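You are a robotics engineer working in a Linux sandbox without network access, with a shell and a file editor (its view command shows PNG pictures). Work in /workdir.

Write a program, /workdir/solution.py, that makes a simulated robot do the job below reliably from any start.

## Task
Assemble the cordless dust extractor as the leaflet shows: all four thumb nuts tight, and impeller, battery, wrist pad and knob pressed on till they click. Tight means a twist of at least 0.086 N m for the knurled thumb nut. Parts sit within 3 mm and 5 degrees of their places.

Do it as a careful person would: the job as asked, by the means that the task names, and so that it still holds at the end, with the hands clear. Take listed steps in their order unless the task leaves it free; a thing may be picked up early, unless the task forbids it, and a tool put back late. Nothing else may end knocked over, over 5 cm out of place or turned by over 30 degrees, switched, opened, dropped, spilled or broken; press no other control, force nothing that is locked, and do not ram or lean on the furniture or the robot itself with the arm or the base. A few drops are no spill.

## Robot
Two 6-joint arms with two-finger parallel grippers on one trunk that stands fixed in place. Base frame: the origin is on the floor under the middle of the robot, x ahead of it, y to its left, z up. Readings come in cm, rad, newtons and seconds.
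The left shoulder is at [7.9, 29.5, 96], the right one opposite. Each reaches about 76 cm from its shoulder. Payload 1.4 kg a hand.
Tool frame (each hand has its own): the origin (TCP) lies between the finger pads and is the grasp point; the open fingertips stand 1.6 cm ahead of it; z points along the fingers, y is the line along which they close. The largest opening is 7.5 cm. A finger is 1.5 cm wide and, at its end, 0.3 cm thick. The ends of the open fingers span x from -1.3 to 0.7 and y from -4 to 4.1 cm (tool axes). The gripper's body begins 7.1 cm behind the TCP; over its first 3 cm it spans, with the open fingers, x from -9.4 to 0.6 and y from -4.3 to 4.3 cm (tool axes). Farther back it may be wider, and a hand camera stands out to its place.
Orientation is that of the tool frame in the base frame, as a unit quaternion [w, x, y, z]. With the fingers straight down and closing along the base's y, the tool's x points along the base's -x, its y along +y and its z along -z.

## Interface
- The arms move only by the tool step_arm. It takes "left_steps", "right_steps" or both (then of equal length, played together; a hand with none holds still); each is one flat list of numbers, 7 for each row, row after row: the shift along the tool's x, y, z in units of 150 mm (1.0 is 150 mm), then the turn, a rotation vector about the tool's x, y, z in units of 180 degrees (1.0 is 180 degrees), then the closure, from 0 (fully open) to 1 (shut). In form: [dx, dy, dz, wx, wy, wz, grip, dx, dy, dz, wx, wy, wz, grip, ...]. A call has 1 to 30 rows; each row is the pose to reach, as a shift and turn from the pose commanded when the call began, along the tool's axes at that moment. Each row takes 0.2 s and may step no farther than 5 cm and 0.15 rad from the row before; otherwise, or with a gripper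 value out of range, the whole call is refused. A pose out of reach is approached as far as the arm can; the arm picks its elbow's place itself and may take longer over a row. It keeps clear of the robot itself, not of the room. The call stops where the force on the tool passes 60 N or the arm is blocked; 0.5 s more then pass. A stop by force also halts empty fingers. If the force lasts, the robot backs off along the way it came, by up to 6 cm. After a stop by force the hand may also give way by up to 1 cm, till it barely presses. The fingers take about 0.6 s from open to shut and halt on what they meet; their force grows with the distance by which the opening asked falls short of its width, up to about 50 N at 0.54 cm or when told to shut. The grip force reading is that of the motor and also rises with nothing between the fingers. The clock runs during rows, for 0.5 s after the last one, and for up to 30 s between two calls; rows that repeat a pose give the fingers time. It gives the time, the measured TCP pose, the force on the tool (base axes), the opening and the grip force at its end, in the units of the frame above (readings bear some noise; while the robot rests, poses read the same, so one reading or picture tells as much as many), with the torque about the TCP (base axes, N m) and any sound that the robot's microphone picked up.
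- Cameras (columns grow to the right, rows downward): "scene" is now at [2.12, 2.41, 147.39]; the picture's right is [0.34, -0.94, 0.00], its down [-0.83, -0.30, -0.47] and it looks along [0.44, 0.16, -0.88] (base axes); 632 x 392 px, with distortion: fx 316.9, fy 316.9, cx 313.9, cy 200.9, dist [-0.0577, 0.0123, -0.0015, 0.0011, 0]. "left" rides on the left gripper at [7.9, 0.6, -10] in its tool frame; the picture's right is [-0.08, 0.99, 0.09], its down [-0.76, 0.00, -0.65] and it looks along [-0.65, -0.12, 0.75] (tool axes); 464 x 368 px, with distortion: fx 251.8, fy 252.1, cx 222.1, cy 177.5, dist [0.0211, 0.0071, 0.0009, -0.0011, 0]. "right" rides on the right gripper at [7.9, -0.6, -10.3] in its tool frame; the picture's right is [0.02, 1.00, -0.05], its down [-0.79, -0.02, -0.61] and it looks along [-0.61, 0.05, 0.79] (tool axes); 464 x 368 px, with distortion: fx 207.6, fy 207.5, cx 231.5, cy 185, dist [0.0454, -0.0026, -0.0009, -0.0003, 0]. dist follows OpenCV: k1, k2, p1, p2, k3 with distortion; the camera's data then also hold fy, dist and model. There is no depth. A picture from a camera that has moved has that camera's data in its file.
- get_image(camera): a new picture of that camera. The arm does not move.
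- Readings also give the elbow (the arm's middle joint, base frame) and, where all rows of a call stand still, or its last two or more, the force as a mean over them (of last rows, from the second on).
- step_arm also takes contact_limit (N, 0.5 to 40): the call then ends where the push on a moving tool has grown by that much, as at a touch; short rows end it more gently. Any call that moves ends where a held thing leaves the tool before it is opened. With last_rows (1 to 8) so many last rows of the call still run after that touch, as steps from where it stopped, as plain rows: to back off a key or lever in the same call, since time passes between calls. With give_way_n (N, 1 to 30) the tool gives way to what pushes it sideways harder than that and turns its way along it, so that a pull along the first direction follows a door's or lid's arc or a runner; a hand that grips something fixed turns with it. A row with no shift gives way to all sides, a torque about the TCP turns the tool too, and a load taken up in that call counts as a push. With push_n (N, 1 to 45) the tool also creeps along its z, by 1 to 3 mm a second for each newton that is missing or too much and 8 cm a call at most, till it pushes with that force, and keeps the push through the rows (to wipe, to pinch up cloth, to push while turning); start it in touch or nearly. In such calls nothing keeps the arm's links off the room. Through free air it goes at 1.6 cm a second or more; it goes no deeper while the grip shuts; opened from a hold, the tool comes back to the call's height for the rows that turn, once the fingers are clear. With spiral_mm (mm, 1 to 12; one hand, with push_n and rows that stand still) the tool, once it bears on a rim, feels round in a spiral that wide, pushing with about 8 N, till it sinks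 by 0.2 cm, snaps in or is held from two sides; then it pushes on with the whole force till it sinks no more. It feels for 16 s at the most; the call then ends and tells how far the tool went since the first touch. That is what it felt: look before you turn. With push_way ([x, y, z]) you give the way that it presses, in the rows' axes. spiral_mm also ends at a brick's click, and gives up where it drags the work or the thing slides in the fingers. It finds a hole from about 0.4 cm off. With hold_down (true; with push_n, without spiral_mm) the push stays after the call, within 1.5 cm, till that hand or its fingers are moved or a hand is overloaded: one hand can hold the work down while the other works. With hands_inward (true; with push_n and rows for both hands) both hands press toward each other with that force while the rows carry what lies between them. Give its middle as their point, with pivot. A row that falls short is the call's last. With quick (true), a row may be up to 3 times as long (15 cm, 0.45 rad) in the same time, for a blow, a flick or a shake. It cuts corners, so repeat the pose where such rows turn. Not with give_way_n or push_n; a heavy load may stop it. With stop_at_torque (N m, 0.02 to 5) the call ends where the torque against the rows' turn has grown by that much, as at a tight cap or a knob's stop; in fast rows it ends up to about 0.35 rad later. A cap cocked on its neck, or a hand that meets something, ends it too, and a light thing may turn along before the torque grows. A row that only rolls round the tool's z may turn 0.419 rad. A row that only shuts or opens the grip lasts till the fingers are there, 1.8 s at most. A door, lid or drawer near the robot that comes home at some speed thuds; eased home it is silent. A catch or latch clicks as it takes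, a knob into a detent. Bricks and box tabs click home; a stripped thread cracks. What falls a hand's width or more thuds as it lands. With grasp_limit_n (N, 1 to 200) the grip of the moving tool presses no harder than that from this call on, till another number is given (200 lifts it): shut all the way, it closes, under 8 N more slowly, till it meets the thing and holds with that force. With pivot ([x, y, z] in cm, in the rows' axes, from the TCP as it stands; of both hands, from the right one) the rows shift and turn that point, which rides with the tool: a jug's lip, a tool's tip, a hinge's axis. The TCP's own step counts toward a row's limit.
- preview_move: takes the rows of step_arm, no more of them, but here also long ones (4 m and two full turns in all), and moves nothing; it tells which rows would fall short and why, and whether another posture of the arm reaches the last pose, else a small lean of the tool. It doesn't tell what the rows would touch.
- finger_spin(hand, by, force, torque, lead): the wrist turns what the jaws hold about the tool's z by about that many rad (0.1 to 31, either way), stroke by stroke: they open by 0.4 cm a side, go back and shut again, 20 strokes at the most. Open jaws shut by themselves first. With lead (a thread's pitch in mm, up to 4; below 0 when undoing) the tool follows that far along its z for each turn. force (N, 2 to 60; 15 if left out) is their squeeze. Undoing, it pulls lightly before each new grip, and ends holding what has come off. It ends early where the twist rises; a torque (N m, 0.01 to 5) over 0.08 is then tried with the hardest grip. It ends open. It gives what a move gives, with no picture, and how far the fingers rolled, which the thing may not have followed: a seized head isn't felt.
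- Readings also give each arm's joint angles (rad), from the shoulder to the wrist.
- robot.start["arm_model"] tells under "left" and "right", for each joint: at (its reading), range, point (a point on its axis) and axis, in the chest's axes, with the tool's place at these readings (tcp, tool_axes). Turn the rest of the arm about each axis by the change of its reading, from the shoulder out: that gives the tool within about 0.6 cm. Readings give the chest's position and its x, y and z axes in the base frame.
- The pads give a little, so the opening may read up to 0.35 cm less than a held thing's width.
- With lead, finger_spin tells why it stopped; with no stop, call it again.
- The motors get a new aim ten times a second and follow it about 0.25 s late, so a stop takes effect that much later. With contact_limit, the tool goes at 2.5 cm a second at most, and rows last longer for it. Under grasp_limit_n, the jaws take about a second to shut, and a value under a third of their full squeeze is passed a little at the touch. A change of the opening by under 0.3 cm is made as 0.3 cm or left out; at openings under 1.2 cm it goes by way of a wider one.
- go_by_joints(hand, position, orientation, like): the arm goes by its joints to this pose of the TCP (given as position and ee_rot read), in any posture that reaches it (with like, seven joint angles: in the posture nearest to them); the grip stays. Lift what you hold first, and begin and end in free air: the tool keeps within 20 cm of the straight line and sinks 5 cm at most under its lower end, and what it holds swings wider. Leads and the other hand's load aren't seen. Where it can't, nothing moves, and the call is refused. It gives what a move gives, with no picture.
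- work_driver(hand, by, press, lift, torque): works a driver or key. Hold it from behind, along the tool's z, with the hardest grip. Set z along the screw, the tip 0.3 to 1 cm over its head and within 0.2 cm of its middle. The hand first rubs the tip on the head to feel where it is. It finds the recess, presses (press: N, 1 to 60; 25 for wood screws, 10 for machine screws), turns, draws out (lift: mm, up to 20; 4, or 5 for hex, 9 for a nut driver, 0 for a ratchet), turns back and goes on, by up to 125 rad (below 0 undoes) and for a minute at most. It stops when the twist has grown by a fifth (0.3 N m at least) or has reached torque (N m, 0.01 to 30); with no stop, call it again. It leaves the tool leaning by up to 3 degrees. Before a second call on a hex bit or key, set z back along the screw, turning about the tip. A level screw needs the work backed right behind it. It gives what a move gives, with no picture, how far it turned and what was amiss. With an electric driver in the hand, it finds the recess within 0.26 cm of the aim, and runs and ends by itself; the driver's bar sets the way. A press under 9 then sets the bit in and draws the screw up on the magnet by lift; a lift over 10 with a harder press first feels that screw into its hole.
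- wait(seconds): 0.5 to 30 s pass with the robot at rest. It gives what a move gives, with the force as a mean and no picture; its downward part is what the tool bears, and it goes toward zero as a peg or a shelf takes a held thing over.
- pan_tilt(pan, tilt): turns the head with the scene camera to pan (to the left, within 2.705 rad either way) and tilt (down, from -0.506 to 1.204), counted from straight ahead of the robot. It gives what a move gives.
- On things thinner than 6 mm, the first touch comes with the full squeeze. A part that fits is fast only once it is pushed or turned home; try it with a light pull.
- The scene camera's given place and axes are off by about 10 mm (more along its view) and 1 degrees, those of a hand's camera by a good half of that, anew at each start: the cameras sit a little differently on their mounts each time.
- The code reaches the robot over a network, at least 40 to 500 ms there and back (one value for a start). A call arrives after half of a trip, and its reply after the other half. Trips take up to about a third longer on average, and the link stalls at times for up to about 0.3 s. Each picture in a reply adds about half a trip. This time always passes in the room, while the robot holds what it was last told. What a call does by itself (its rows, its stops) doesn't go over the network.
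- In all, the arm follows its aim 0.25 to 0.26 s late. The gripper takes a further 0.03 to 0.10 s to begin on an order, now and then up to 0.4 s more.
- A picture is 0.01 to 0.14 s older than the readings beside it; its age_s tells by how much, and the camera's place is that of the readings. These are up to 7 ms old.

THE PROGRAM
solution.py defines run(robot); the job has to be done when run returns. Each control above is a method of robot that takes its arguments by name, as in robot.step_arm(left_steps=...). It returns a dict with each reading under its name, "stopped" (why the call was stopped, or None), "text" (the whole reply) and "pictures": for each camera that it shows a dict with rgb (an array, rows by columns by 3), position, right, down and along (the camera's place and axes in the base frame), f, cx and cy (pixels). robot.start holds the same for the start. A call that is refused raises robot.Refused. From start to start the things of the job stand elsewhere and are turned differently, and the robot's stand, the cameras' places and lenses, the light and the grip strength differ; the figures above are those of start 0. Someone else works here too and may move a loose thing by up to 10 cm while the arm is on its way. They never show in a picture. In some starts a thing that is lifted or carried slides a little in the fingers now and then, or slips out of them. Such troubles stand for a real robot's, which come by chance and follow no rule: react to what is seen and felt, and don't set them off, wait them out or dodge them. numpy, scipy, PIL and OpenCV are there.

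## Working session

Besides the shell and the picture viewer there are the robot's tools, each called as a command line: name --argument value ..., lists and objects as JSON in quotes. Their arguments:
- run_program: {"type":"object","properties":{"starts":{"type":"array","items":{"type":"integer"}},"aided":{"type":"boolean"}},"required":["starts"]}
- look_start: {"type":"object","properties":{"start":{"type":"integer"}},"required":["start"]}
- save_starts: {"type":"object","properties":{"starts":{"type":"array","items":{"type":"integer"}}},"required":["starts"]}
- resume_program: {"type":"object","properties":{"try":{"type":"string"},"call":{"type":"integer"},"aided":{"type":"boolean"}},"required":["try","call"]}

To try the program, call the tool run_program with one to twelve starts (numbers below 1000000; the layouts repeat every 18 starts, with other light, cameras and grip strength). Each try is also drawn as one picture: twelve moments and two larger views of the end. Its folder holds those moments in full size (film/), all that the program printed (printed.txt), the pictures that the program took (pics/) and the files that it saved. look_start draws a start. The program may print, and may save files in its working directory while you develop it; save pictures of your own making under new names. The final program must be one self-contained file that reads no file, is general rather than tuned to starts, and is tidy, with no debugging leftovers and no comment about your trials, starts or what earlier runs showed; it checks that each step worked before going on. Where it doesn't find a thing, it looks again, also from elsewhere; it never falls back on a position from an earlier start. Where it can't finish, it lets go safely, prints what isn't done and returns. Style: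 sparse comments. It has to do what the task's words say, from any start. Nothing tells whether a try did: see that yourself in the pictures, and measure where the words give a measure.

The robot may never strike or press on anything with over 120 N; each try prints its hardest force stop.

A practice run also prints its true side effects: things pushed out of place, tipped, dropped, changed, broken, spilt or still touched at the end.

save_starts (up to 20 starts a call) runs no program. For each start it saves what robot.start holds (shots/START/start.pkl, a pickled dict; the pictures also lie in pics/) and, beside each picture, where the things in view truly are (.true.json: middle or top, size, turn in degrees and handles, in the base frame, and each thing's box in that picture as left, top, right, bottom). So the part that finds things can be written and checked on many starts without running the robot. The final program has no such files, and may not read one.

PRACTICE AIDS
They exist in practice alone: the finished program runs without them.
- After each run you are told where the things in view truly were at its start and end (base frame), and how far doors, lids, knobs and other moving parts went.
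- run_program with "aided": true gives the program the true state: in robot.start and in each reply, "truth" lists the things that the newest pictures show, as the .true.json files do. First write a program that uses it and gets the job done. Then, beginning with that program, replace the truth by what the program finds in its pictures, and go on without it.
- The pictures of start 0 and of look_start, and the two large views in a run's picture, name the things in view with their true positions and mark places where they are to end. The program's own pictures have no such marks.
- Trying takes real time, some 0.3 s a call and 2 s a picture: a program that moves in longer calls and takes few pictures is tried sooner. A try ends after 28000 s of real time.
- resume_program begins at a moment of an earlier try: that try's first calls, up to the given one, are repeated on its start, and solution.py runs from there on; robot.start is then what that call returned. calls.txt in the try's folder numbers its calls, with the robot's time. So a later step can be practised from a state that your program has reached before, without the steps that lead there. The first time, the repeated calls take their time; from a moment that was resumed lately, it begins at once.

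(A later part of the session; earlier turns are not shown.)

```bash
cd /workdir; ls; ls dev src; cat dev/only.py dev/full.py dev/build.sh; wc -l src/*
```

```text
dev
pics
runs
shots
snaps
solution.py
src
start0
v
dev:
base0.py
build.sh
cals.pkl
clicks
common.py
dry.py
dryall
e1.py
e2.py
e3.py
e4.py
e5.py
e6.py
ed.py
ev_small.py
extras.pkl
film
full.py
hooks.py
kin_check.py
layouts.pkl
lg
maps.py
multi
only.py
probe.py
shapes.py
sheet.py
sm
sub.py
tools.py
track
x1.py

src:
a_geom.py
b_vision.py
c_parts.py
d_kin.py
e_arm.py
f_room.py
g_eyes.py
h_hands.py
i_job.py
z_main.py
DEV["loose nuts"] = 1; LIMIT = 4500; ONLY = range(10)
def run(robot):
    DEV['patience'] = 3; first = 0; t0 = time.time()
    try:
        if robot.start['clock'] > 1:
            q = np.r_[robot.start['left_joint angles'], robot.start['right_joint angles']][[0, 1, 3, 4, 5, 6, 7, 8, 10, 11, 12, 13]]
            import glob
            far = lambda p: abs(np.concatenate([a[0]['motor'] for a in pickle.load(open(p, 'rb'))['arms']]) - q).max()
            p = min(sorted(glob.glob('/workdir/runs/*/cp_s*.pkl'))[::-1], key=far); say('restore', p, far(p))
            H = restore(robot, Job, p[len('/workdir/runs/'):-4]); first = int(p.split('cp_s')[1][:2])
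        else:
            H = Job(Counted(robot)); H.get_ready()
        for k in [k for k in ONLY if k >= first]:
            checkpoint(H, 's%02d' % k); say('STEP', k, STEPS[k].kind.name, 'real', int(time.time() - t0)); DEV['deadline'] = min(time.time() + 1200, t0 + LIMIT)
            try: H.do(STEPS[k])
            except Exception as e:
                say('FAILED', k, e, '' if isinstance(e, Trouble) else traceback.format_exc()); print('failed', k, e)
                if DEV['tag'] != 'tighten': return
                DEV['deadline'] = t0 + LIMIT; H.recover()
        H.park(); H.overview(); say('FINAL', *[s.kind.name[-4:] + true_rel(s.kind.name, s.seat)[4:] for s in STEPS], 'real', int(time.time() - t0))
    except Exception: say('CRASH', traceback.format_exc()); print('crash')
LIMIT = 5400
ONLY = range(16)
#!/bin/bash
# usage: build.sh [experiment.py]   (dev build)   |  build.sh final
cd /workdir
if [ "$1" = final ]; then cat src/[a-z]_*.py | grep -v '#dev$' > solution.py
else cat src/[a-z]_*.py dev/hooks.py "$@" > solution.py; fi
python3 -c "exec(open('/workdir/solution.py').read())" && wc -l solution.py
   100 src/a_geom.py
   290 src/b_vision.py
   215 src/c_parts.py
   145 src/d_kin.py
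   230 src/e_arm.py
   188 src/f_room.py
   309 src/g_eyes.py
   415 src/h_hands.py
   420 src/i_job.py
    14 src/z_main.py
  2326 total
```

```bash
cd /workdir; cat dev/hooks.py; cat dev/sm; cat dev/lg; cat dev/track
```

```text
import sys, pickle, time, os, builtins, traceback
np.set_printoptions(suppress=True, linewidth=220, precision=2)
DEV = dict(n=0, clock=0., truth=None, out=None, log=None, tag='')
USUAL_KEYS = ('clock', 'position', 'ee_rot', 'wrist_force', 'wrist_torque', 'grip_width', 'grasp_force', 'joint angles', 'elbow', 'chest', 'head pan', 'stopped', 'text', 'pictures', 'truth', 'mean', 'allow a turn', 'stops so far')
def say(*a):
    if DEV['out'] is None: DEV['out'] = open('out.txt', 'w')
    builtins.print('%6.1f' % DEV['clock'], *[round(float(x), 2) if isinstance(x, (float, np.floating)) else x for x in a], file=DEV['out'], flush=True)
def keep(kind, **d):
    if DEV['log'] is None: DEV['log'] = open('log.pk', 'wb')
    pickle.dump(dict(kind=kind, clock=DEV['clock'], tag=DEV['tag'], **d), DEV['log']); DEV['log'].flush()
def dev_reply(arm, r):
    DEV['clock'] = r['clock']
    if time.time() > DEV.get('deadline', 1e99): raise SystemError('dev deadline')
    odd = {k: v for k, v in r.items() if not any(u in k for u in USUAL_KEYS)}
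    if odd or r['stopped']: say('  !!', arm.hand, r['stopped'], odd)
    keep('reply', hand=arm.hand, aim=arm.aim, motor=arm.motor, q=arm.q, tool=arm.tool, r={k: v for k, v in r.items() if k not in ('truth', 'pictures')})
def dev_view(arm, view, r):
    view.n = DEV['n']; DEV['n'] += 1; DEV['truth'] = view.truth = r.get('truth')
    name = arm.hand if arm else 'scene'
    pic = dict(r['pictures'][name]); pic['rgb'] = cv2.imencode('.png', pic['rgb'])[1]
    keep('view', n=view.n, hand=name, pic=pic, T=view.T, truth=view.truth, **(dict(q=view.q, tool=view.tool, width=view.width, x=arm.cal.x, told=arm.cal.told_mount, creep=gap(view.given, forward(arm.side, arm.motor) @ arm.cal.told_mount)) if arm else {}))
def truth_of(name, truth=None): return [t for t in (truth or DEV['truth'] or []) if name in t['name']]
def tpose(t): return pose(rot_z(t['yaw'] * DEG), [*t['centre'][:2], t['foot_top_z'][0]])
def show(T): return '(%.2f %.2f %.2f | %.1f %.1f y%.1f)' % (*T[:3, 3], T[0, 2] / DEG, T[1, 2] / DEG, yaw_of(T) / DEG)
def showgap(e): return '[%.1f %.1f %.1f mm | %.1f %.1f %.1f]' % (*e[:3] * 10, *e[3:] / DEG)
def dev_fit(view, kind, fit):
    if fit and hasattr(fit, 'points'): keep('fit', n=view.n, name=kind.name, T=fit.T, points=fit.points, miss=fit.miss, trust=fit.trust)
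class Counted:
    def __init__(s, robot, n=0): s.robot, s.n, s.start, s.Refused = robot, n, robot.start, robot.Refused
    def __getattr__(s, k):
        def f(**kw): s.n += 1; return getattr(s.robot, k)(**kw)
        return f
def true_rel(name, near=None):
    c = truth_of('chassis'); ts = truth_of(name)
    if not c or not ts: return ''
    C = tpose(c[0]); t = min(ts, key=lambda t: norm(apply(inv(C), t['centre'])[:2] - near[:2, 3])); T = inv(C) @ tpose(t)
    return 'TRUE(%.1f %.1f %.1f mm y%.0f t%d)' % (*(T[:3, 3] - near[:3, 3]) * 10, yaw_of(T) / DEG, t['tilt'])
def dev_where(H, arm, seat):
    if not DEV['truth']: return ''
    H.look(arm); return true_rel(arm.held.kind.name, seat)
def checkpoint(H, name):
    plain = lambda o, *no: {k: v for k, v in vars(o).items() if k not in no}
    d = dict(active=H.active and H.active.hand, last={k.name: v for k, v in H.last_seen.items()}, n=H.robot.n, views=DEV['n'], board=H.board.T, things=[(t.kind.name, plain(t, 'kind', 'hold')) for t in H.things], rest={k: v for k, v in vars(H).items() if isinstance(v, (np.ndarray, float, int, str))},
             arms=[(plain(a, 'robot', 'cal', 'held', 'reply', 'sounds', 'first_view'), plain(a.cal), H.things.index(a.held) if a.held else None) for a in H.arms])
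    pickle.dump(d, open(f'cp_{name}.pkl', 'wb')); say('CHECKPOINT', name, 'call', H.robot.n)
def restore(robot, cls, path):
    d = pickle.load(open('/workdir/runs/' + path + '.pkl', 'rb')); H = cls(Counted(robot, d['n'])); DEV['n'] = d['views']; vars(H).update(d['rest'])
    kinds = {k.name: k for k in globals().values() if isinstance(k, Kind)}
    H.things = [Thing(kinds[n], v['T']) for n, v in d['things']]
    for t, (n, v) in zip(H.things, d['things']): vars(t).update(v)
    H.board = Thing(BOARD, d['board']); H.chassis = [t for t in H.things if t.kind is CHASSIS][0]
    for a, (u, c, h) in zip(H.arms, d['arms']): vars(a).update(u); vars(a.cal).update(c); a.held = None if h is None else H.things[h]
    H.active = {a.hand: a for a in H.arms}.get(d.get('active')); H.last_seen = {kinds[k]: v for k, v in d.get('last', {}).items()}; H.chassis.seat = np.eye(4)
    return H
#!/usr/bin/env python3
# sm RUN : compact story of each start
import sys,glob,re
for f in sorted(glob.glob(f'/workdir/runs/{sys.argv[1]}_*/out.txt'),key=lambda f:int(re.findall(r'start(\d+)',f)[0])):
    s=int(re.findall(r'start(\d+)',f)[0])
    if len(sys.argv)>2 and str(s) not in sys.argv[2:]: continue
    o=[];n=0
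    for l in open(f):
        w=l.split()
        if len(w)<2: continue
        t=w[0].split('.')[0]
        if w[1]=='line_up': n+=1
        if w[1] in('PECK','dipped','TROUBLE') and n>4: o.append(f'lu{n}')
        if w[1] in('PECK','dipped','TROUBLE'): n=0
        if w[1]=='STEP': o.append(f'|{w[2]}@{t}')
        elif w[1]=='PICK': o.append(('L' if ' left ' in l else 'R')+'%d'%round(float(w[-2])))
        elif w[1]=='PECK': o.append('.')
        elif w[1]=='SET': o.append('>')
        elif w[1]=='STAND': o.append('su')
        elif w[1]=='DRAG': o.append('d')
        elif w[1]=='RAKE': o.append('rake')
        elif w[1]=='TWIST': o.append('T')
        elif w[1]=='TIPS': o.append('tips')
        elif w[1]=='SEEK': o.append('seek')
        elif w[1]=='askew': o.append('askew')
        elif w[1]=='TROUBLE': o.append(f'[{t} '+' '.join(x for x in w[2:] if x not in('the','is','does','its','it'))[:42]+']')
        elif w[1] in('FAILED','CRASH'): o.append(w[1])
        elif w[1]=='FINAL': o.append('END@'+t+' real '+w[-1])
    print(s,f'({s%18})',' '.join(o).replace(' .','.').replace(' d','d').replace(' |','|').replace(' T','T'))
#!/bin/bash
# lg RUN FROM TO [pattern]
awk -v a=$2 -v b=$3 '$1>=a && $1<=b' /workdir/runs/$1/out.txt | grep -E "${4:-STEP|PICK|PECK|CONFIRM|TROUBLE|FAILED|CRASH|SEEK|STAND|SET DOWN|!!|TWIST|TIGHTEN|press|DRAG|RAKE}" | sed 's/np.float64//g; s/  */ /g; s/-0\.0 /0 /g; s/ 0\.0 / 0 /g; s/ mm//g; s/thumb //' | cut -c1-${W:-150}
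#!/usr/bin/env python3
# track RUN NAME FROM TO : changes of true poses
import sys; A=sys.argv[1:]; exec(open('/workdir/dev/tools.py').read())
known=[]
for d in runlog(A[0]):
    if d['kind']=='view' and d['clock']<=float(A[3]):
        for t in truth_of(A[1],d['truth'] or [{'name':''}]):
            key=np.r_[t['centre'],t['tilt']/20]
            if not any(norm(key-k)<float(A[4] if len(A)>4 else .25) for k in known):
                known.append(key)
                if d['clock']>=float(A[2]) and t['centre'][2]<float(A[5] if len(A)>5 else 77.5): print('%.0f'%d['clock'],d['n'],d['tag'],t['centre'],'y',t['yaw'],'t',t['tilt'])
```

```bash
cd /workdir; echo 'LIMIT = 7000; ONLY = range(16)' > dev/only.py; dev/build.sh dev/full.py dev/only.py; cp -r src snaps/src_1705; cat src/i_job.py src/z_main.py
```

```text
2403 solution.py

# ---------------------------------------------------------------- the job

@dataclasses.dataclass
class Step:
    """A part comes down from rise above its seat, meets its guide at entry, and is in it once lower than inside.
    It is lined up by the fitted things of the kinds in base. plug is 1 for a square part that goes into
    its guide, and -1 for one that goes over it; a snug one is brought in over a corner from the start."""
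    kind: Kind
    seat: np.ndarray
    rise: float
    entry: float
    inside: float
    base: tuple = FIRM
    clicks: bool = False
    plug: int = 0
    snug: bool = False


STEPS = [*(Step(DAMPER, shift(*at, PLATE), 5.5, 4.05, 3.6) for at in STUDS),
         Step(FRAME, shift(*FAN, 2.93), 4.5, 3.02, 2.55),
         Step(IMPELLER, shift(*FAN, 3.43), 3.5, 1.95, 1.4, (FRAME,), clicks=True),
         *(Step(NUT, shift(*STUDS[k], 5.8), 2.0, 0.23, 0.155, (*FIRM, FRAME)) for k in (0, 3, 1, 2)),
         Step(BATTERY, shift(*BAY, DECK), 3.0, 1.1, 1.3, clicks=True, plug=1),
         Step(PAD, shift(*BAY, DECK), 3.6, 1.1, 0.6, clicks=True, plug=-1, snug=True),
         Step(KNOB, shift(*SHAFT, 1.6), 2.8, 1.0, 0.65, clicks=True),
         Step(HOOD, shift(*FAN, DECK), 6.5, 0.5, 0.2, (*FIRM, FRAME), plug=-1),
         Step(FILTER, shift(*FAN, 7.4), 4.2, 2.4, 1.9, plug=1),
         Step(GRILLE, shift(*FAN, 9.3), 2.5, 0.5, 0.15, plug=1, snug=True)]
PECKS = 0.1 * np.array([(0, 0), (0, 0), (1, 0), (-1, 0), (0, 1), (0, -1), (2, 0), (-2, 0)])
CORNERS = (-1, 1), (1, 1), (-1, -1), (1, -1)
EASY = 9
NUT_TURNS, NUT_OPENING, TIGHT = 6.4, 3.2, 0.14


class Job(Hands):
    def get_ready(self):
        for arm in self.arms:
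            arm.follow(arm.sweep(arm.q, arm.cal.joints(self.rest(arm.side))))
        for pan in (0, 0.25, -0.25):
            with contextlib.suppress(Trouble):
                view = self.take_bearings(pan)
                self.find([view], CHASSIS)
            if self.things:
                break
        else:
            raise Trouble("the chassis is not in sight")
        self.chassis = self.things[0]
        self.chassis.T, self.chassis.seat = slide_to(flat(self.chassis.T), self.level, view.T[:3, 3]), np.eye(4)
        for kind in (IMPELLER, FRAME, PAD, HOOD, FILTER, GRILLE, BATTERY):
            self.find([view], kind)
        views = []
        for arm in self.arms[::-1]:
            arm.cal.x[:3] = self.arms[1].cal.x[:3]
            views += self.calibrate(arm)
            DEV["tag"] = "survey"  #dev
            slants = [(0, -20, 0), (0, -35, 0), (0, 0, 0), (0, 15, 0), (60, -20, 0), (-60, -20, 0), (0, 30, 0), (0, 50, 0)]
            views += filter(None, (self.peer(arm, apply(self.board.T, [-10, y * arm.side, 1]), 24, slants, 1.6) for y in (4, 20, 36)))
        self.find_small(views, [DAMPER, NUT, KNOB])

    def take_stock(self):
        """Checks from the head that the large things are still where they were."""
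        view = self.overview()
        whole = self.assembly((*FIRM, FRAME, IMPELLER))[1]
        for thing in [self.chassis] + [t for t in self.things if t.seat is None and t.grip is None and not t.kind.small]:
            kind = dataclasses.replace(CHASSIS, shape=whole) if thing is self.chassis else thing.kind
            known = self.things
            self.things = [t for t in known if t is not thing and (t.seat is None or thing is not self.chassis)]
            fit = Fit(view, kind.shape, thing.T, spread(0.5, 0.05, 0.3, 3), self.in_the_way(view, thing.middle), (3, 2, 2))
            say("  stock", kind.name, fit.share, fit.count, showgap(gap(fit.T, thing.T)))  #dev
            if fit.share < 0.65:
                fit = self.find_large(view, kind, thing.T[:3, 3] + lattice((-6, 6, 2), (-6, 6, 2), (0, 0, 1)))
            self.things = known
            if fit and (norm(gap(fit.T, thing.T)[:2]) > 0.5 or abs(gap(fit.T, thing.T)[5]) > 3 * DEG):
                thing.T = fit.T
        self.move_chassis(pose(rot_z(yaw_of(self.chassis.T)), (*self.chassis.T[:2, 3], self.level)))

    def recover(self):
        """After trouble: gets the hand clear and empty, and looks at how things now lie."""
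        arm = self.active
        if arm:
            self.spoiled.append(arm.bound_for)
            if arm.hemmed_in:
                arm.back_off()
            arm.relax()
            if arm.held and (self.clicked or not arm.held.fills(arm.width)):
                self.lose(arm.held, arm.tool[:3, 3])
                arm.held = None
            if not arm.held:
                arm.grip(min(max(arm.width + 0.8, arm.opening), 7.5))
            if arm.tool[2, 3] < self.level + 14:
                arm.rise(5.5)
        self.take_stock()
        if arm and arm.held:
            self.put_aside(arm)

    def fetch(self, step):
        """Gives the arm once it holds the step's part as the seat needs it; None after a move that only prepares that."""
        kind = step.kind
        if self.missing(kind):
            self.seek(kind, self.last_seen.get(kind))
        if not self.loose(kind):
            raise Trouble(f"no {kind.name} is to be seen")
        if kind in (FILTER, GRILLE) and remoteness(self.loose(kind)[0].T) > 3 and self.rake(self.loose(kind)[0]):
            return None
        strays = [part for part in self.loose(kind) if (abs(apply(inv(self.chassis.T), part.middle)[:2]) < CHASSIS.size[:2]).all()]
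        parts = sorted(strays or self.loose(kind), key=lambda part: (part.tries, part.kind.small and tilt_of(part.T) > 0.3))
        upright = [part for part in parts if not kind.small or tilt_of(part.T) < 0.3]
        puts = self.holds(parts[0], self.chassis.T @ step.seat, step.rise)
        if not puts:
            raise Trouble(f"the seat of the {kind.name} is out of reach")
        strain, arm, hold, tool, part = min(((*self.carry(self.holds(part, part.T, ways=puts), puts), part) for part in upright),
                                            key=lambda plan: plan[0] + 3 * plan[4].tries, default=[np.inf] * 5)
        say("plan", strain, min(p[0] for p in puts.values()))  #dev
        part = parts[0] if strain == np.inf else part
        part.tries += 1
        if strain < np.inf:
            if strain < EASY or not self.relay(part, puts, strain - 4):
                self.pick(arm, part, hold, tool)
                return arm
        elif part not in upright:
            self.stand_up(part)
        elif not self.relay(part, puts) and not any(self.relay(thing, {}) for thing in self.hindrances(part)):
            raise Trouble(f"the {kind.name} cannot be got at")
        part.tries -= 1
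        return None

    def insert(self, arm, step):
        """Brings the held part into its guide and down; gives its seat, turned to suit."""
        part = arm.held
        seat = step.seat @ self.turned_to_suit(arm, self.chassis.T @ step.seat, step.rise)
        self.peek(arm, shift(z=step.rise) @ self.chassis.T @ seat @ inv(part.grip), step.base)
        self.travel(arm, shift(z=step.rise) @ self.chassis.T @ seat @ inv(part.grip))

        def sight(slant):
            view = self.look(arm)
            self.sight_held(view, part)
            self.sight_base(view, step.base)
            return shift(z=step.entry) @ self.chassis.T @ seat @ slant @ inv(part.grip)

        def depth():
            return arm.height(self.chassis.T @ seat @ inv(part.grip), part.grip[:3, 3])

        if part.kind is NUT:
            self.gauge(arm, shift(z=step.entry) @ seat, sight)
        inward = apply(inv(self.chassis.T @ seat), shoulder(arm.side))[:2]
        corners = sorted(CORNERS, key=lambda corner: -inward @ corner)
        for attempt, offset in enumerate(PECKS):
            turn = (attempt + step.snug) % 4
            if step.plug and turn:
                self.slide_in(arm, step, seat, sight, corners[turn // 3])
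            else:
                aside = rot_z(yaw_of(inv(part.grip) @ pose(FINGERS_DOWN))) @ (*offset * (not step.plug), 0)
                goal = self.line_up(arm, functools.partial(sight, shift(*aside)), part.grip[:3, 3], 0.05)
                arm.dip(goal, part.grip[:3, 3], 2)
                if step.entry < 1:
                    arm.dip(shift(z=-min(step.entry + 0.05, 0.45)) @ goal, part.grip[:3, 3], 3)
                else:
                    arm.lower(shift(z=-1) @ goal, part.grip[:3, 3])
            if part.kind is NUT:
                say("  blind", showgap(gap(inv(self.chassis.T) @ arm.tool @ part.grip, seat)))  #dev
                sight(shift())
            say("PECK", attempt, "height", depth(), showgap(gap(inv(self.chassis.T) @ arm.tool @ part.grip, seat)), dev_where(self, arm, seat))  #dev
            if depth() < step.inside + 0.04 * min(step.entry, 0.5) * attempt or self.clicked and step.clicks:
                if step.entry > 1.2:
                    arm.lower(self.chassis.T @ seat @ inv(part.grip), part.grip[:3, 3])
                return seat
            arm.undip(1.7)
        raise Trouble(f"the {part.kind.name} does not go into its place")

    def gauge(self, arm, top, sight):
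        """Rests a nut off centre on the top of its stud; the touch tells how far from the camera it is held."""
        nut = arm.held
        goal = self.line_up(arm, functools.partial(sight, shift(*0.36 * nut.grip[1, :3])), nut.grip[:3, 3], 0.07)
        arm.dip(shift(z=-0.2) @ goal, nut.grip[:3, 3], 2)
        sight(shift())
        height = (self.chassis.T @ top)[2, 3]
        say("GAUGE", showgap(gap(inv(self.chassis.T) @ nut.T, top)), showgap(gap(inv(self.chassis.T) @ slide_to(nut.T, height, (arm.tool @ arm.cal.mount)[:3, 3]), top)), true_rel("nut", top), (inv(self.chassis.T) @ arm.tool)[:3, 0])  #dev
        if abs(nut.T[2, 3] - height) < 0.35:
            nut.grip = inv(arm.tool) @ slide_to(nut.T, height, (arm.tool @ arm.cal.mount)[:3, 3])
        arm.undip(0.7)

    def slide_in(self, arm, step, seat, sight, corner):
        """Dips one corner of a square part beside its guide, slides it up against the guide, and levels the part."""
        part = arm.held
        aside = -0.2 * step.plug * np.r_[corner, 0]
        tilt = pose(rot(0.2 * np.cross(UP, np.r_[np.divide(corner, part.kind.size[:2]), 0])))
        goal = self.line_up(arm, functools.partial(sight, shift(*aside + 0.2 * UP) @ tilt), part.grip[:3, 3], 0.06)
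        point, push = part.grip[:3, 3], (self.chassis.T @ seat)[:3, :3] @ unit(-aside)
        arm.dip(shift(z=-0.2) @ goal, point, 2)
        for T, force in ((shift(*-aside / 2 - 0.1 * UP) @ tilt, 3), (shift(z=-0.3), 2), (shift(z=-min(step.entry, 1)), 0)):
            say("  slide", showgap(gap(inv(self.chassis.T @ seat) @ arm.tool @ part.grip, shift(z=step.entry))), aside)  #dev
            tool = shift(z=step.entry) @ self.chassis.T @ seat @ T @ inv(part.grip)
            arm.follow(arm.line(tool, 0.25), extra=arm.bearing(force * push - (3 - force / 2) * UP, point))

    def press(self, arm, point, lowest):
        """Bears down ever harder, easing off in between, till something clicks or the tool point sinks too far."""
        aim, push = arm.aim, arm.bearing(-UP, point)
        with contextlib.suppress(Trouble):
            for force in (20, 33, 44, 54):
                if self.clicked or apply(arm.tool, point)[2] < lowest:
                    break
                ramp = [*range(0, force - 5, 5), force - 4, force - 2]
                arm.play([aim + newtons * push for newtons in (*ramp[1:], force, *ramp[::-1])])
                say("  press", force, apply(arm.tool, point)[2] - lowest, [0, 0, force], (self.look(arm), [true_rel(k, s.seat) for s in STEPS for k in [s.kind.name] if k in DEV["tag"]])[1] if DEV["truth"] and force > 40 else "")  #dev
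            arm.relax()

    def press_with_tips(self, part):
        takes = self.holds(part, part.T)
        _, arm, _, tool = self.carry(takes, takes)
        if arm is None:
            raise Trouble(f"the {part.kind.name} cannot be got at")
        tool = shift(z=part.kind.size[2] - part.kind.floor) @ tool
        say("TIPS", arm.hand, np.arccos(-tool[2, 2]) / DEG)  #dev

        def sight():
            self.sight_base(self.look(arm))
            return shift(z=1) @ part.T @ tool

        self.travel(arm, shift(z=3) @ part.T @ tool, 0.7 if part.kind.small else 0.3)
        self.line_up(arm, sight, TIPS, 0.1)
        arm.lower(part.T @ tool, TIPS)
        self.press(arm, TIPS, apply(part.T @ tool, TIPS)[2] - 0.8)
        arm.rise(3.5)
        if not self.clicked:
            raise Trouble(f"the {part.kind.name} did not click")

    def seen_in_seat(self, part, view):
        kind = part.kind
        prior = spread(0.5, 0.02, 0.3, 0.1) if kind.small else spread(0.5, 0.05, 2, 4)
        with contextlib.suppress(Trouble):
            self.sight_base(view)
        others = self.in_the_way(view, part.middle, part)
        fit = search(view, kind.shape, [part.T], prior, others, 10, 2, (4, 3, 2))
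        if fit and not kind.small:
            fit = refine(view, kind.shape, fit, prior, others, part.T)
        say("CONFIRM", view.n, kind.name, fit and (round(float(fit.share), 2), int(fit.count), round(float(off_line(part.middle, fit.eye, Thing(kind, fit.T).middle)), 2), round(float(norm(gap(fit.T, part.T)[3:5]) / DEG), 1)), true_rel(kind.name, part.seat)); dev_fit(view, kind, fit)  #dev
        return bool(fit and fit.share > 0.55 and fit.count > 25 and norm(gap(fit.T, part.T)[3:5]) < 3 * DEG
                    and off_line(part.middle, fit.eye, Thing(kind, fit.T).middle) < 0.28)

    def sits(self, part, arm=None):
        """Checks by eye that a part sits in its seat, first with the arm that let go of it; else counts it as loose or lost."""
        views = [self.look(arm)] if arm else []
        if views and self.seen_in_seat(part, views[0]):
            return True
        more = self.glance(part.middle)
        if any(self.seen_in_seat(part, view) for view in more):
            return True
        fit = None if part.kind.small else max(filter(None, (self.askew(part, view) for view in views + more)), key=merit, default=None)
        say("  askew", fit and (fit.share, fit.count, showgap(gap(fit.T, part.T))))  #dev
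        if fit and fit.share > 0.7 and fit.count > 60:
            part.seat, part.T, part.eye = None, fit.T, fit.eye
        else:
            self.lose(part, part.middle)
        return False

    def askew(self, part, view):
        """The best fit of a large part that lies tilted or too high on its seat."""
        shape, prior, others = part.kind.shape, spread(1.5, 1, 10, 10), self.in_the_way(view, part.middle, part)
        guesses = [nudge(part.T, np.r_[0, 0, lift, x, y, 0]) for lift, x, y in lattice((0.5, 2.5, 3), (-0.2, 0.2, 3), (-0.2, 0.2, 3))]
        fit = search(view, shape, guesses, prior, others, 25, 6)
        return fit and refine(view, shape, fit, prior, others)

    def fit(self, arm, step):
        part = arm.held
        DEV["tag"] = "put " + part.kind.name  #dev
        seat = self.insert(arm, step)
        with contextlib.suppress(Trouble):
            if step.clicks and not self.clicked:
                arm.play([arm.aim] * 3, 0, grasp_limit_n=200.0)
                self.press(arm, part.grip[:3, 3], (self.chassis.T @ seat)[2, 3] - 0.6)
            if part.kind is NUT:
                self.start_nut(arm, (self.chassis.T @ seat)[:3, 3])
        self.release(arm, max(step.entry + 1, part.kind.headroom))
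        part.seat, part.T = seat, self.chassis.T @ seat
        return part

    def place(self, step):
        """Gives the step's part once it is in its seat. One that was lost over its seat may be in it already."""
        part = next((t for t in self.things if t.kind is step.kind and t.seat is not None
                     and norm(gap(t.seat, step.seat)[:2]) < 1), None)
        if not part and norm((self.last_seen.get(step.kind, np.inf) - (self.chassis.T @ step.seat)[:3, 3])[:2]) < 7:
            if self.missing(step.kind):
                self.things.append(Thing(step.kind, self.chassis.T @ step.seat, seat=step.seat))
                part = self.things[-1] if self.sits(self.things[-1]) else None
        if not part:
            arm = next(filter(None, (self.fetch(step) for _ in range(5))), None)
            if arm is None:
                raise Trouble(f"the {step.kind.name} cannot be brought to its place")
            part = self.fit(arm, step)
        try:
            if step.clicks and not self.clicked:
                self.press_with_tips(part)
        finally:
            seated = self.sits(part, self.active)
        if not seated:
            raise Trouble(f"the {step.kind.name} does not sit in its place")
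        return part

    def start_nut(self, arm, axis):
        """Gives the nut its first turn, in the grip that brought it."""
        boxes, path = self.obstacles(arm), []
        for angle in np.arange(1, 17) * 0.12:
            q = arm.cal.joints(shift(*axis) @ spin(-angle) @ shift(*-axis) @ arm.tool, 0.05)
            if q is None or self.clearance(arm, q, NUT_OPENING, boxes, True) < 0.2:
                break
            path.append(q)
        if path:
            arm.follow(path + path[-1:], extra=arm.bearing(-2 * UP, TIPS))
        arm.held.turned = 0.12 * len(path)
        say("  started", arm.held.turned, arm.twist)  #dev

    def stroke_plan(self, nut):
        """The arm and pitch that can turn a nut through the widest angle, and the yaws where a stroke begins and ends."""
        axis, plans = nut.T[:3, 3], []
        for arm, pitch in itertools.product(self.arms, PITCHES):
            boxes, yaws = self.obstacles(arm, nut), heading(arm.side, axis) + np.linspace(1.8, -1.8, 37)
            strains = [self.strain(arm, grip_pose(axis, yaw, pitch), NUT_OPENING, boxes, 2) for yaw in yaws]
            for first, last in itertools.combinations(range(len(yaws)), 2):
                if last - first <= 24:
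                    cost = np.mean(strains[first:last + 1]) + abs(pitch - 0.2) * 3 + 40 * max(pitch - 0.4, 0) + (arm is not self.active)
                    plans.append((cost + 120 / (last - first), arm, pitch, yaws[first], yaws[last]))
        cost, *plan = min(plans, key=lambda plan: plan[0])
        if cost == np.inf:
            raise Trouble("a thumb nut cannot be got at")
        return plan

    def tighten(self, nut):
        """Runs a nut down with a grip light enough to slip, then twists it with a firm one till it is tight."""
        arm, pitch, begin, end = self.stroke_plan(nut)
        nut.hold = NUT.holds[0]
        say("TIGHTEN", arm.hand, pitch / DEG, begin - end); DEV["tag"] = "tighten"  #dev

        def at(yaw):
            return grip_pose(nut.T[:3, 3], yaw, pitch)

        def swing(a, b, push=0.0, pace=0.125):
            n = int(abs(b - a) / pace) + 1
            path = [arm.cal.joints(at(a + (b - a) * k / n)) for k in (*range(1, n), n - 0.4, n - 0.1, n)]
            if any(q is None for q in path):
                raise Trouble("the nut has moved out of reach")
            arm.follow(path, extra=arm.bearing(-push * UP, TIPS))

        def sight():
            self.sight_base(self.look(arm), (*FIRM, FRAME))
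            return at(begin)

        def pinch(squeeze):
            arm.grip(0, squeeze)
            if not nut.fills(arm.width):
                raise Trouble("the fingers missed a thumb nut")

        def twist():
            """The twist read along a few short, firm strokes."""
            yaw, readings = begin, []
            pinch(40)
            while yaw > max(end + 0.1, begin - 0.7) and sum(r > nut.drag + TIGHT for r in readings) < 2:
                swing(yaw, yaw - 0.15, 8, 0.05)
                yaw -= 0.15
                readings.append(arm.twist)
                if arm.twist > nut.drag + 1.6 * TIGHT:
                    readings.append(arm.twist)
            arm.grip(NUT_OPENING)
            swing(yaw, begin)
            nut.turned += begin - yaw
            sight()
            say("  TWIST", nut.turned / 2 / np.pi, readings, true_rel("nut", nut.seat))  #dev
            return readings

        self.travel(arm, shift(z=2) @ at(begin), NUT_OPENING)
        arm.glide(sight(), pace=1.0)
        if nut.turned < 3:
            nut.drag = np.clip(np.median(twist()), 0.03, 0.15)
        due = NUT_TURNS * 2 * np.pi
        for count in itertools.count(1):
            if nut.turned > due:
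                if sum(r > nut.drag + TIGHT for r in twist()) >= 2:
                    nut.seat, nut.T = nut.seat @ shift(z=-0.4), nut.T @ shift(z=-0.4)
                    arm.rise(2.5)
                    return
                due = nut.turned + 2
            if nut.turned > 2 * NUT_TURNS * 2 * np.pi:
                nut.turned /= 2
                raise Trouble("a thumb nut does not come tight")
            pinch(12)
            swing(begin, end, 2)
            nut.turned += begin - end
            say("  stroke", nut.turned / 2 / np.pi, arm.twist, arm.width, showgap(gap(arm.tool, at(end))))  #dev
            if not nut.fills(arm.width):
                raise Trouble("the fingers slipped off a thumb nut")
            arm.grip(NUT_OPENING)
            swing(end, begin)
            if count % 3 == 0 or nut.turned > due - 5:
                sight()

    def persist(self, action, *args):
        """Tries an action again after each trouble, up to a limit."""
        for attempt in itertools.count():
            try:
                if attempt:
                    self.recover()
                return action(*args)
            except (Trouble, self.robot.Refused):
                say("TROUBLE", sys.exc_info()[1])  #dev
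                if attempt >= DEV.get("patience", 6): raise  #dev
                if attempt == 6:
                    raise

    def do(self, step):
        self.sounds.clear()
        self.spoiled.clear()
        if step.kind in (DAMPER, FRAME, NUT, BATTERY):
            self.persist(self.draw_near)
        if step.kind is FRAME:
            for damper in STEPS[:4]:
                self.persist(self.place, damper)
        part = self.persist(self.place, step)
        if step.kind is NUT and DEV.get("loose nuts"): return  #dev
        if step.kind is NUT:
            self.persist(self.tighten, part)

def run(robot):
    job, left = Job(robot), list(STEPS)
    try:
        job.get_ready()
        while left:
            job.do(left[0])
            left.pop(0)
    except (Trouble, robot.Refused) as trouble:
        print(f"Stopped: {trouble}. Not done: {', '.join(step.kind.name for step in left)}.")
        with contextlib.suppress(Trouble, robot.Refused):
            job.recover()
    with contextlib.suppress(Trouble, robot.Refused):
        job.park()
```

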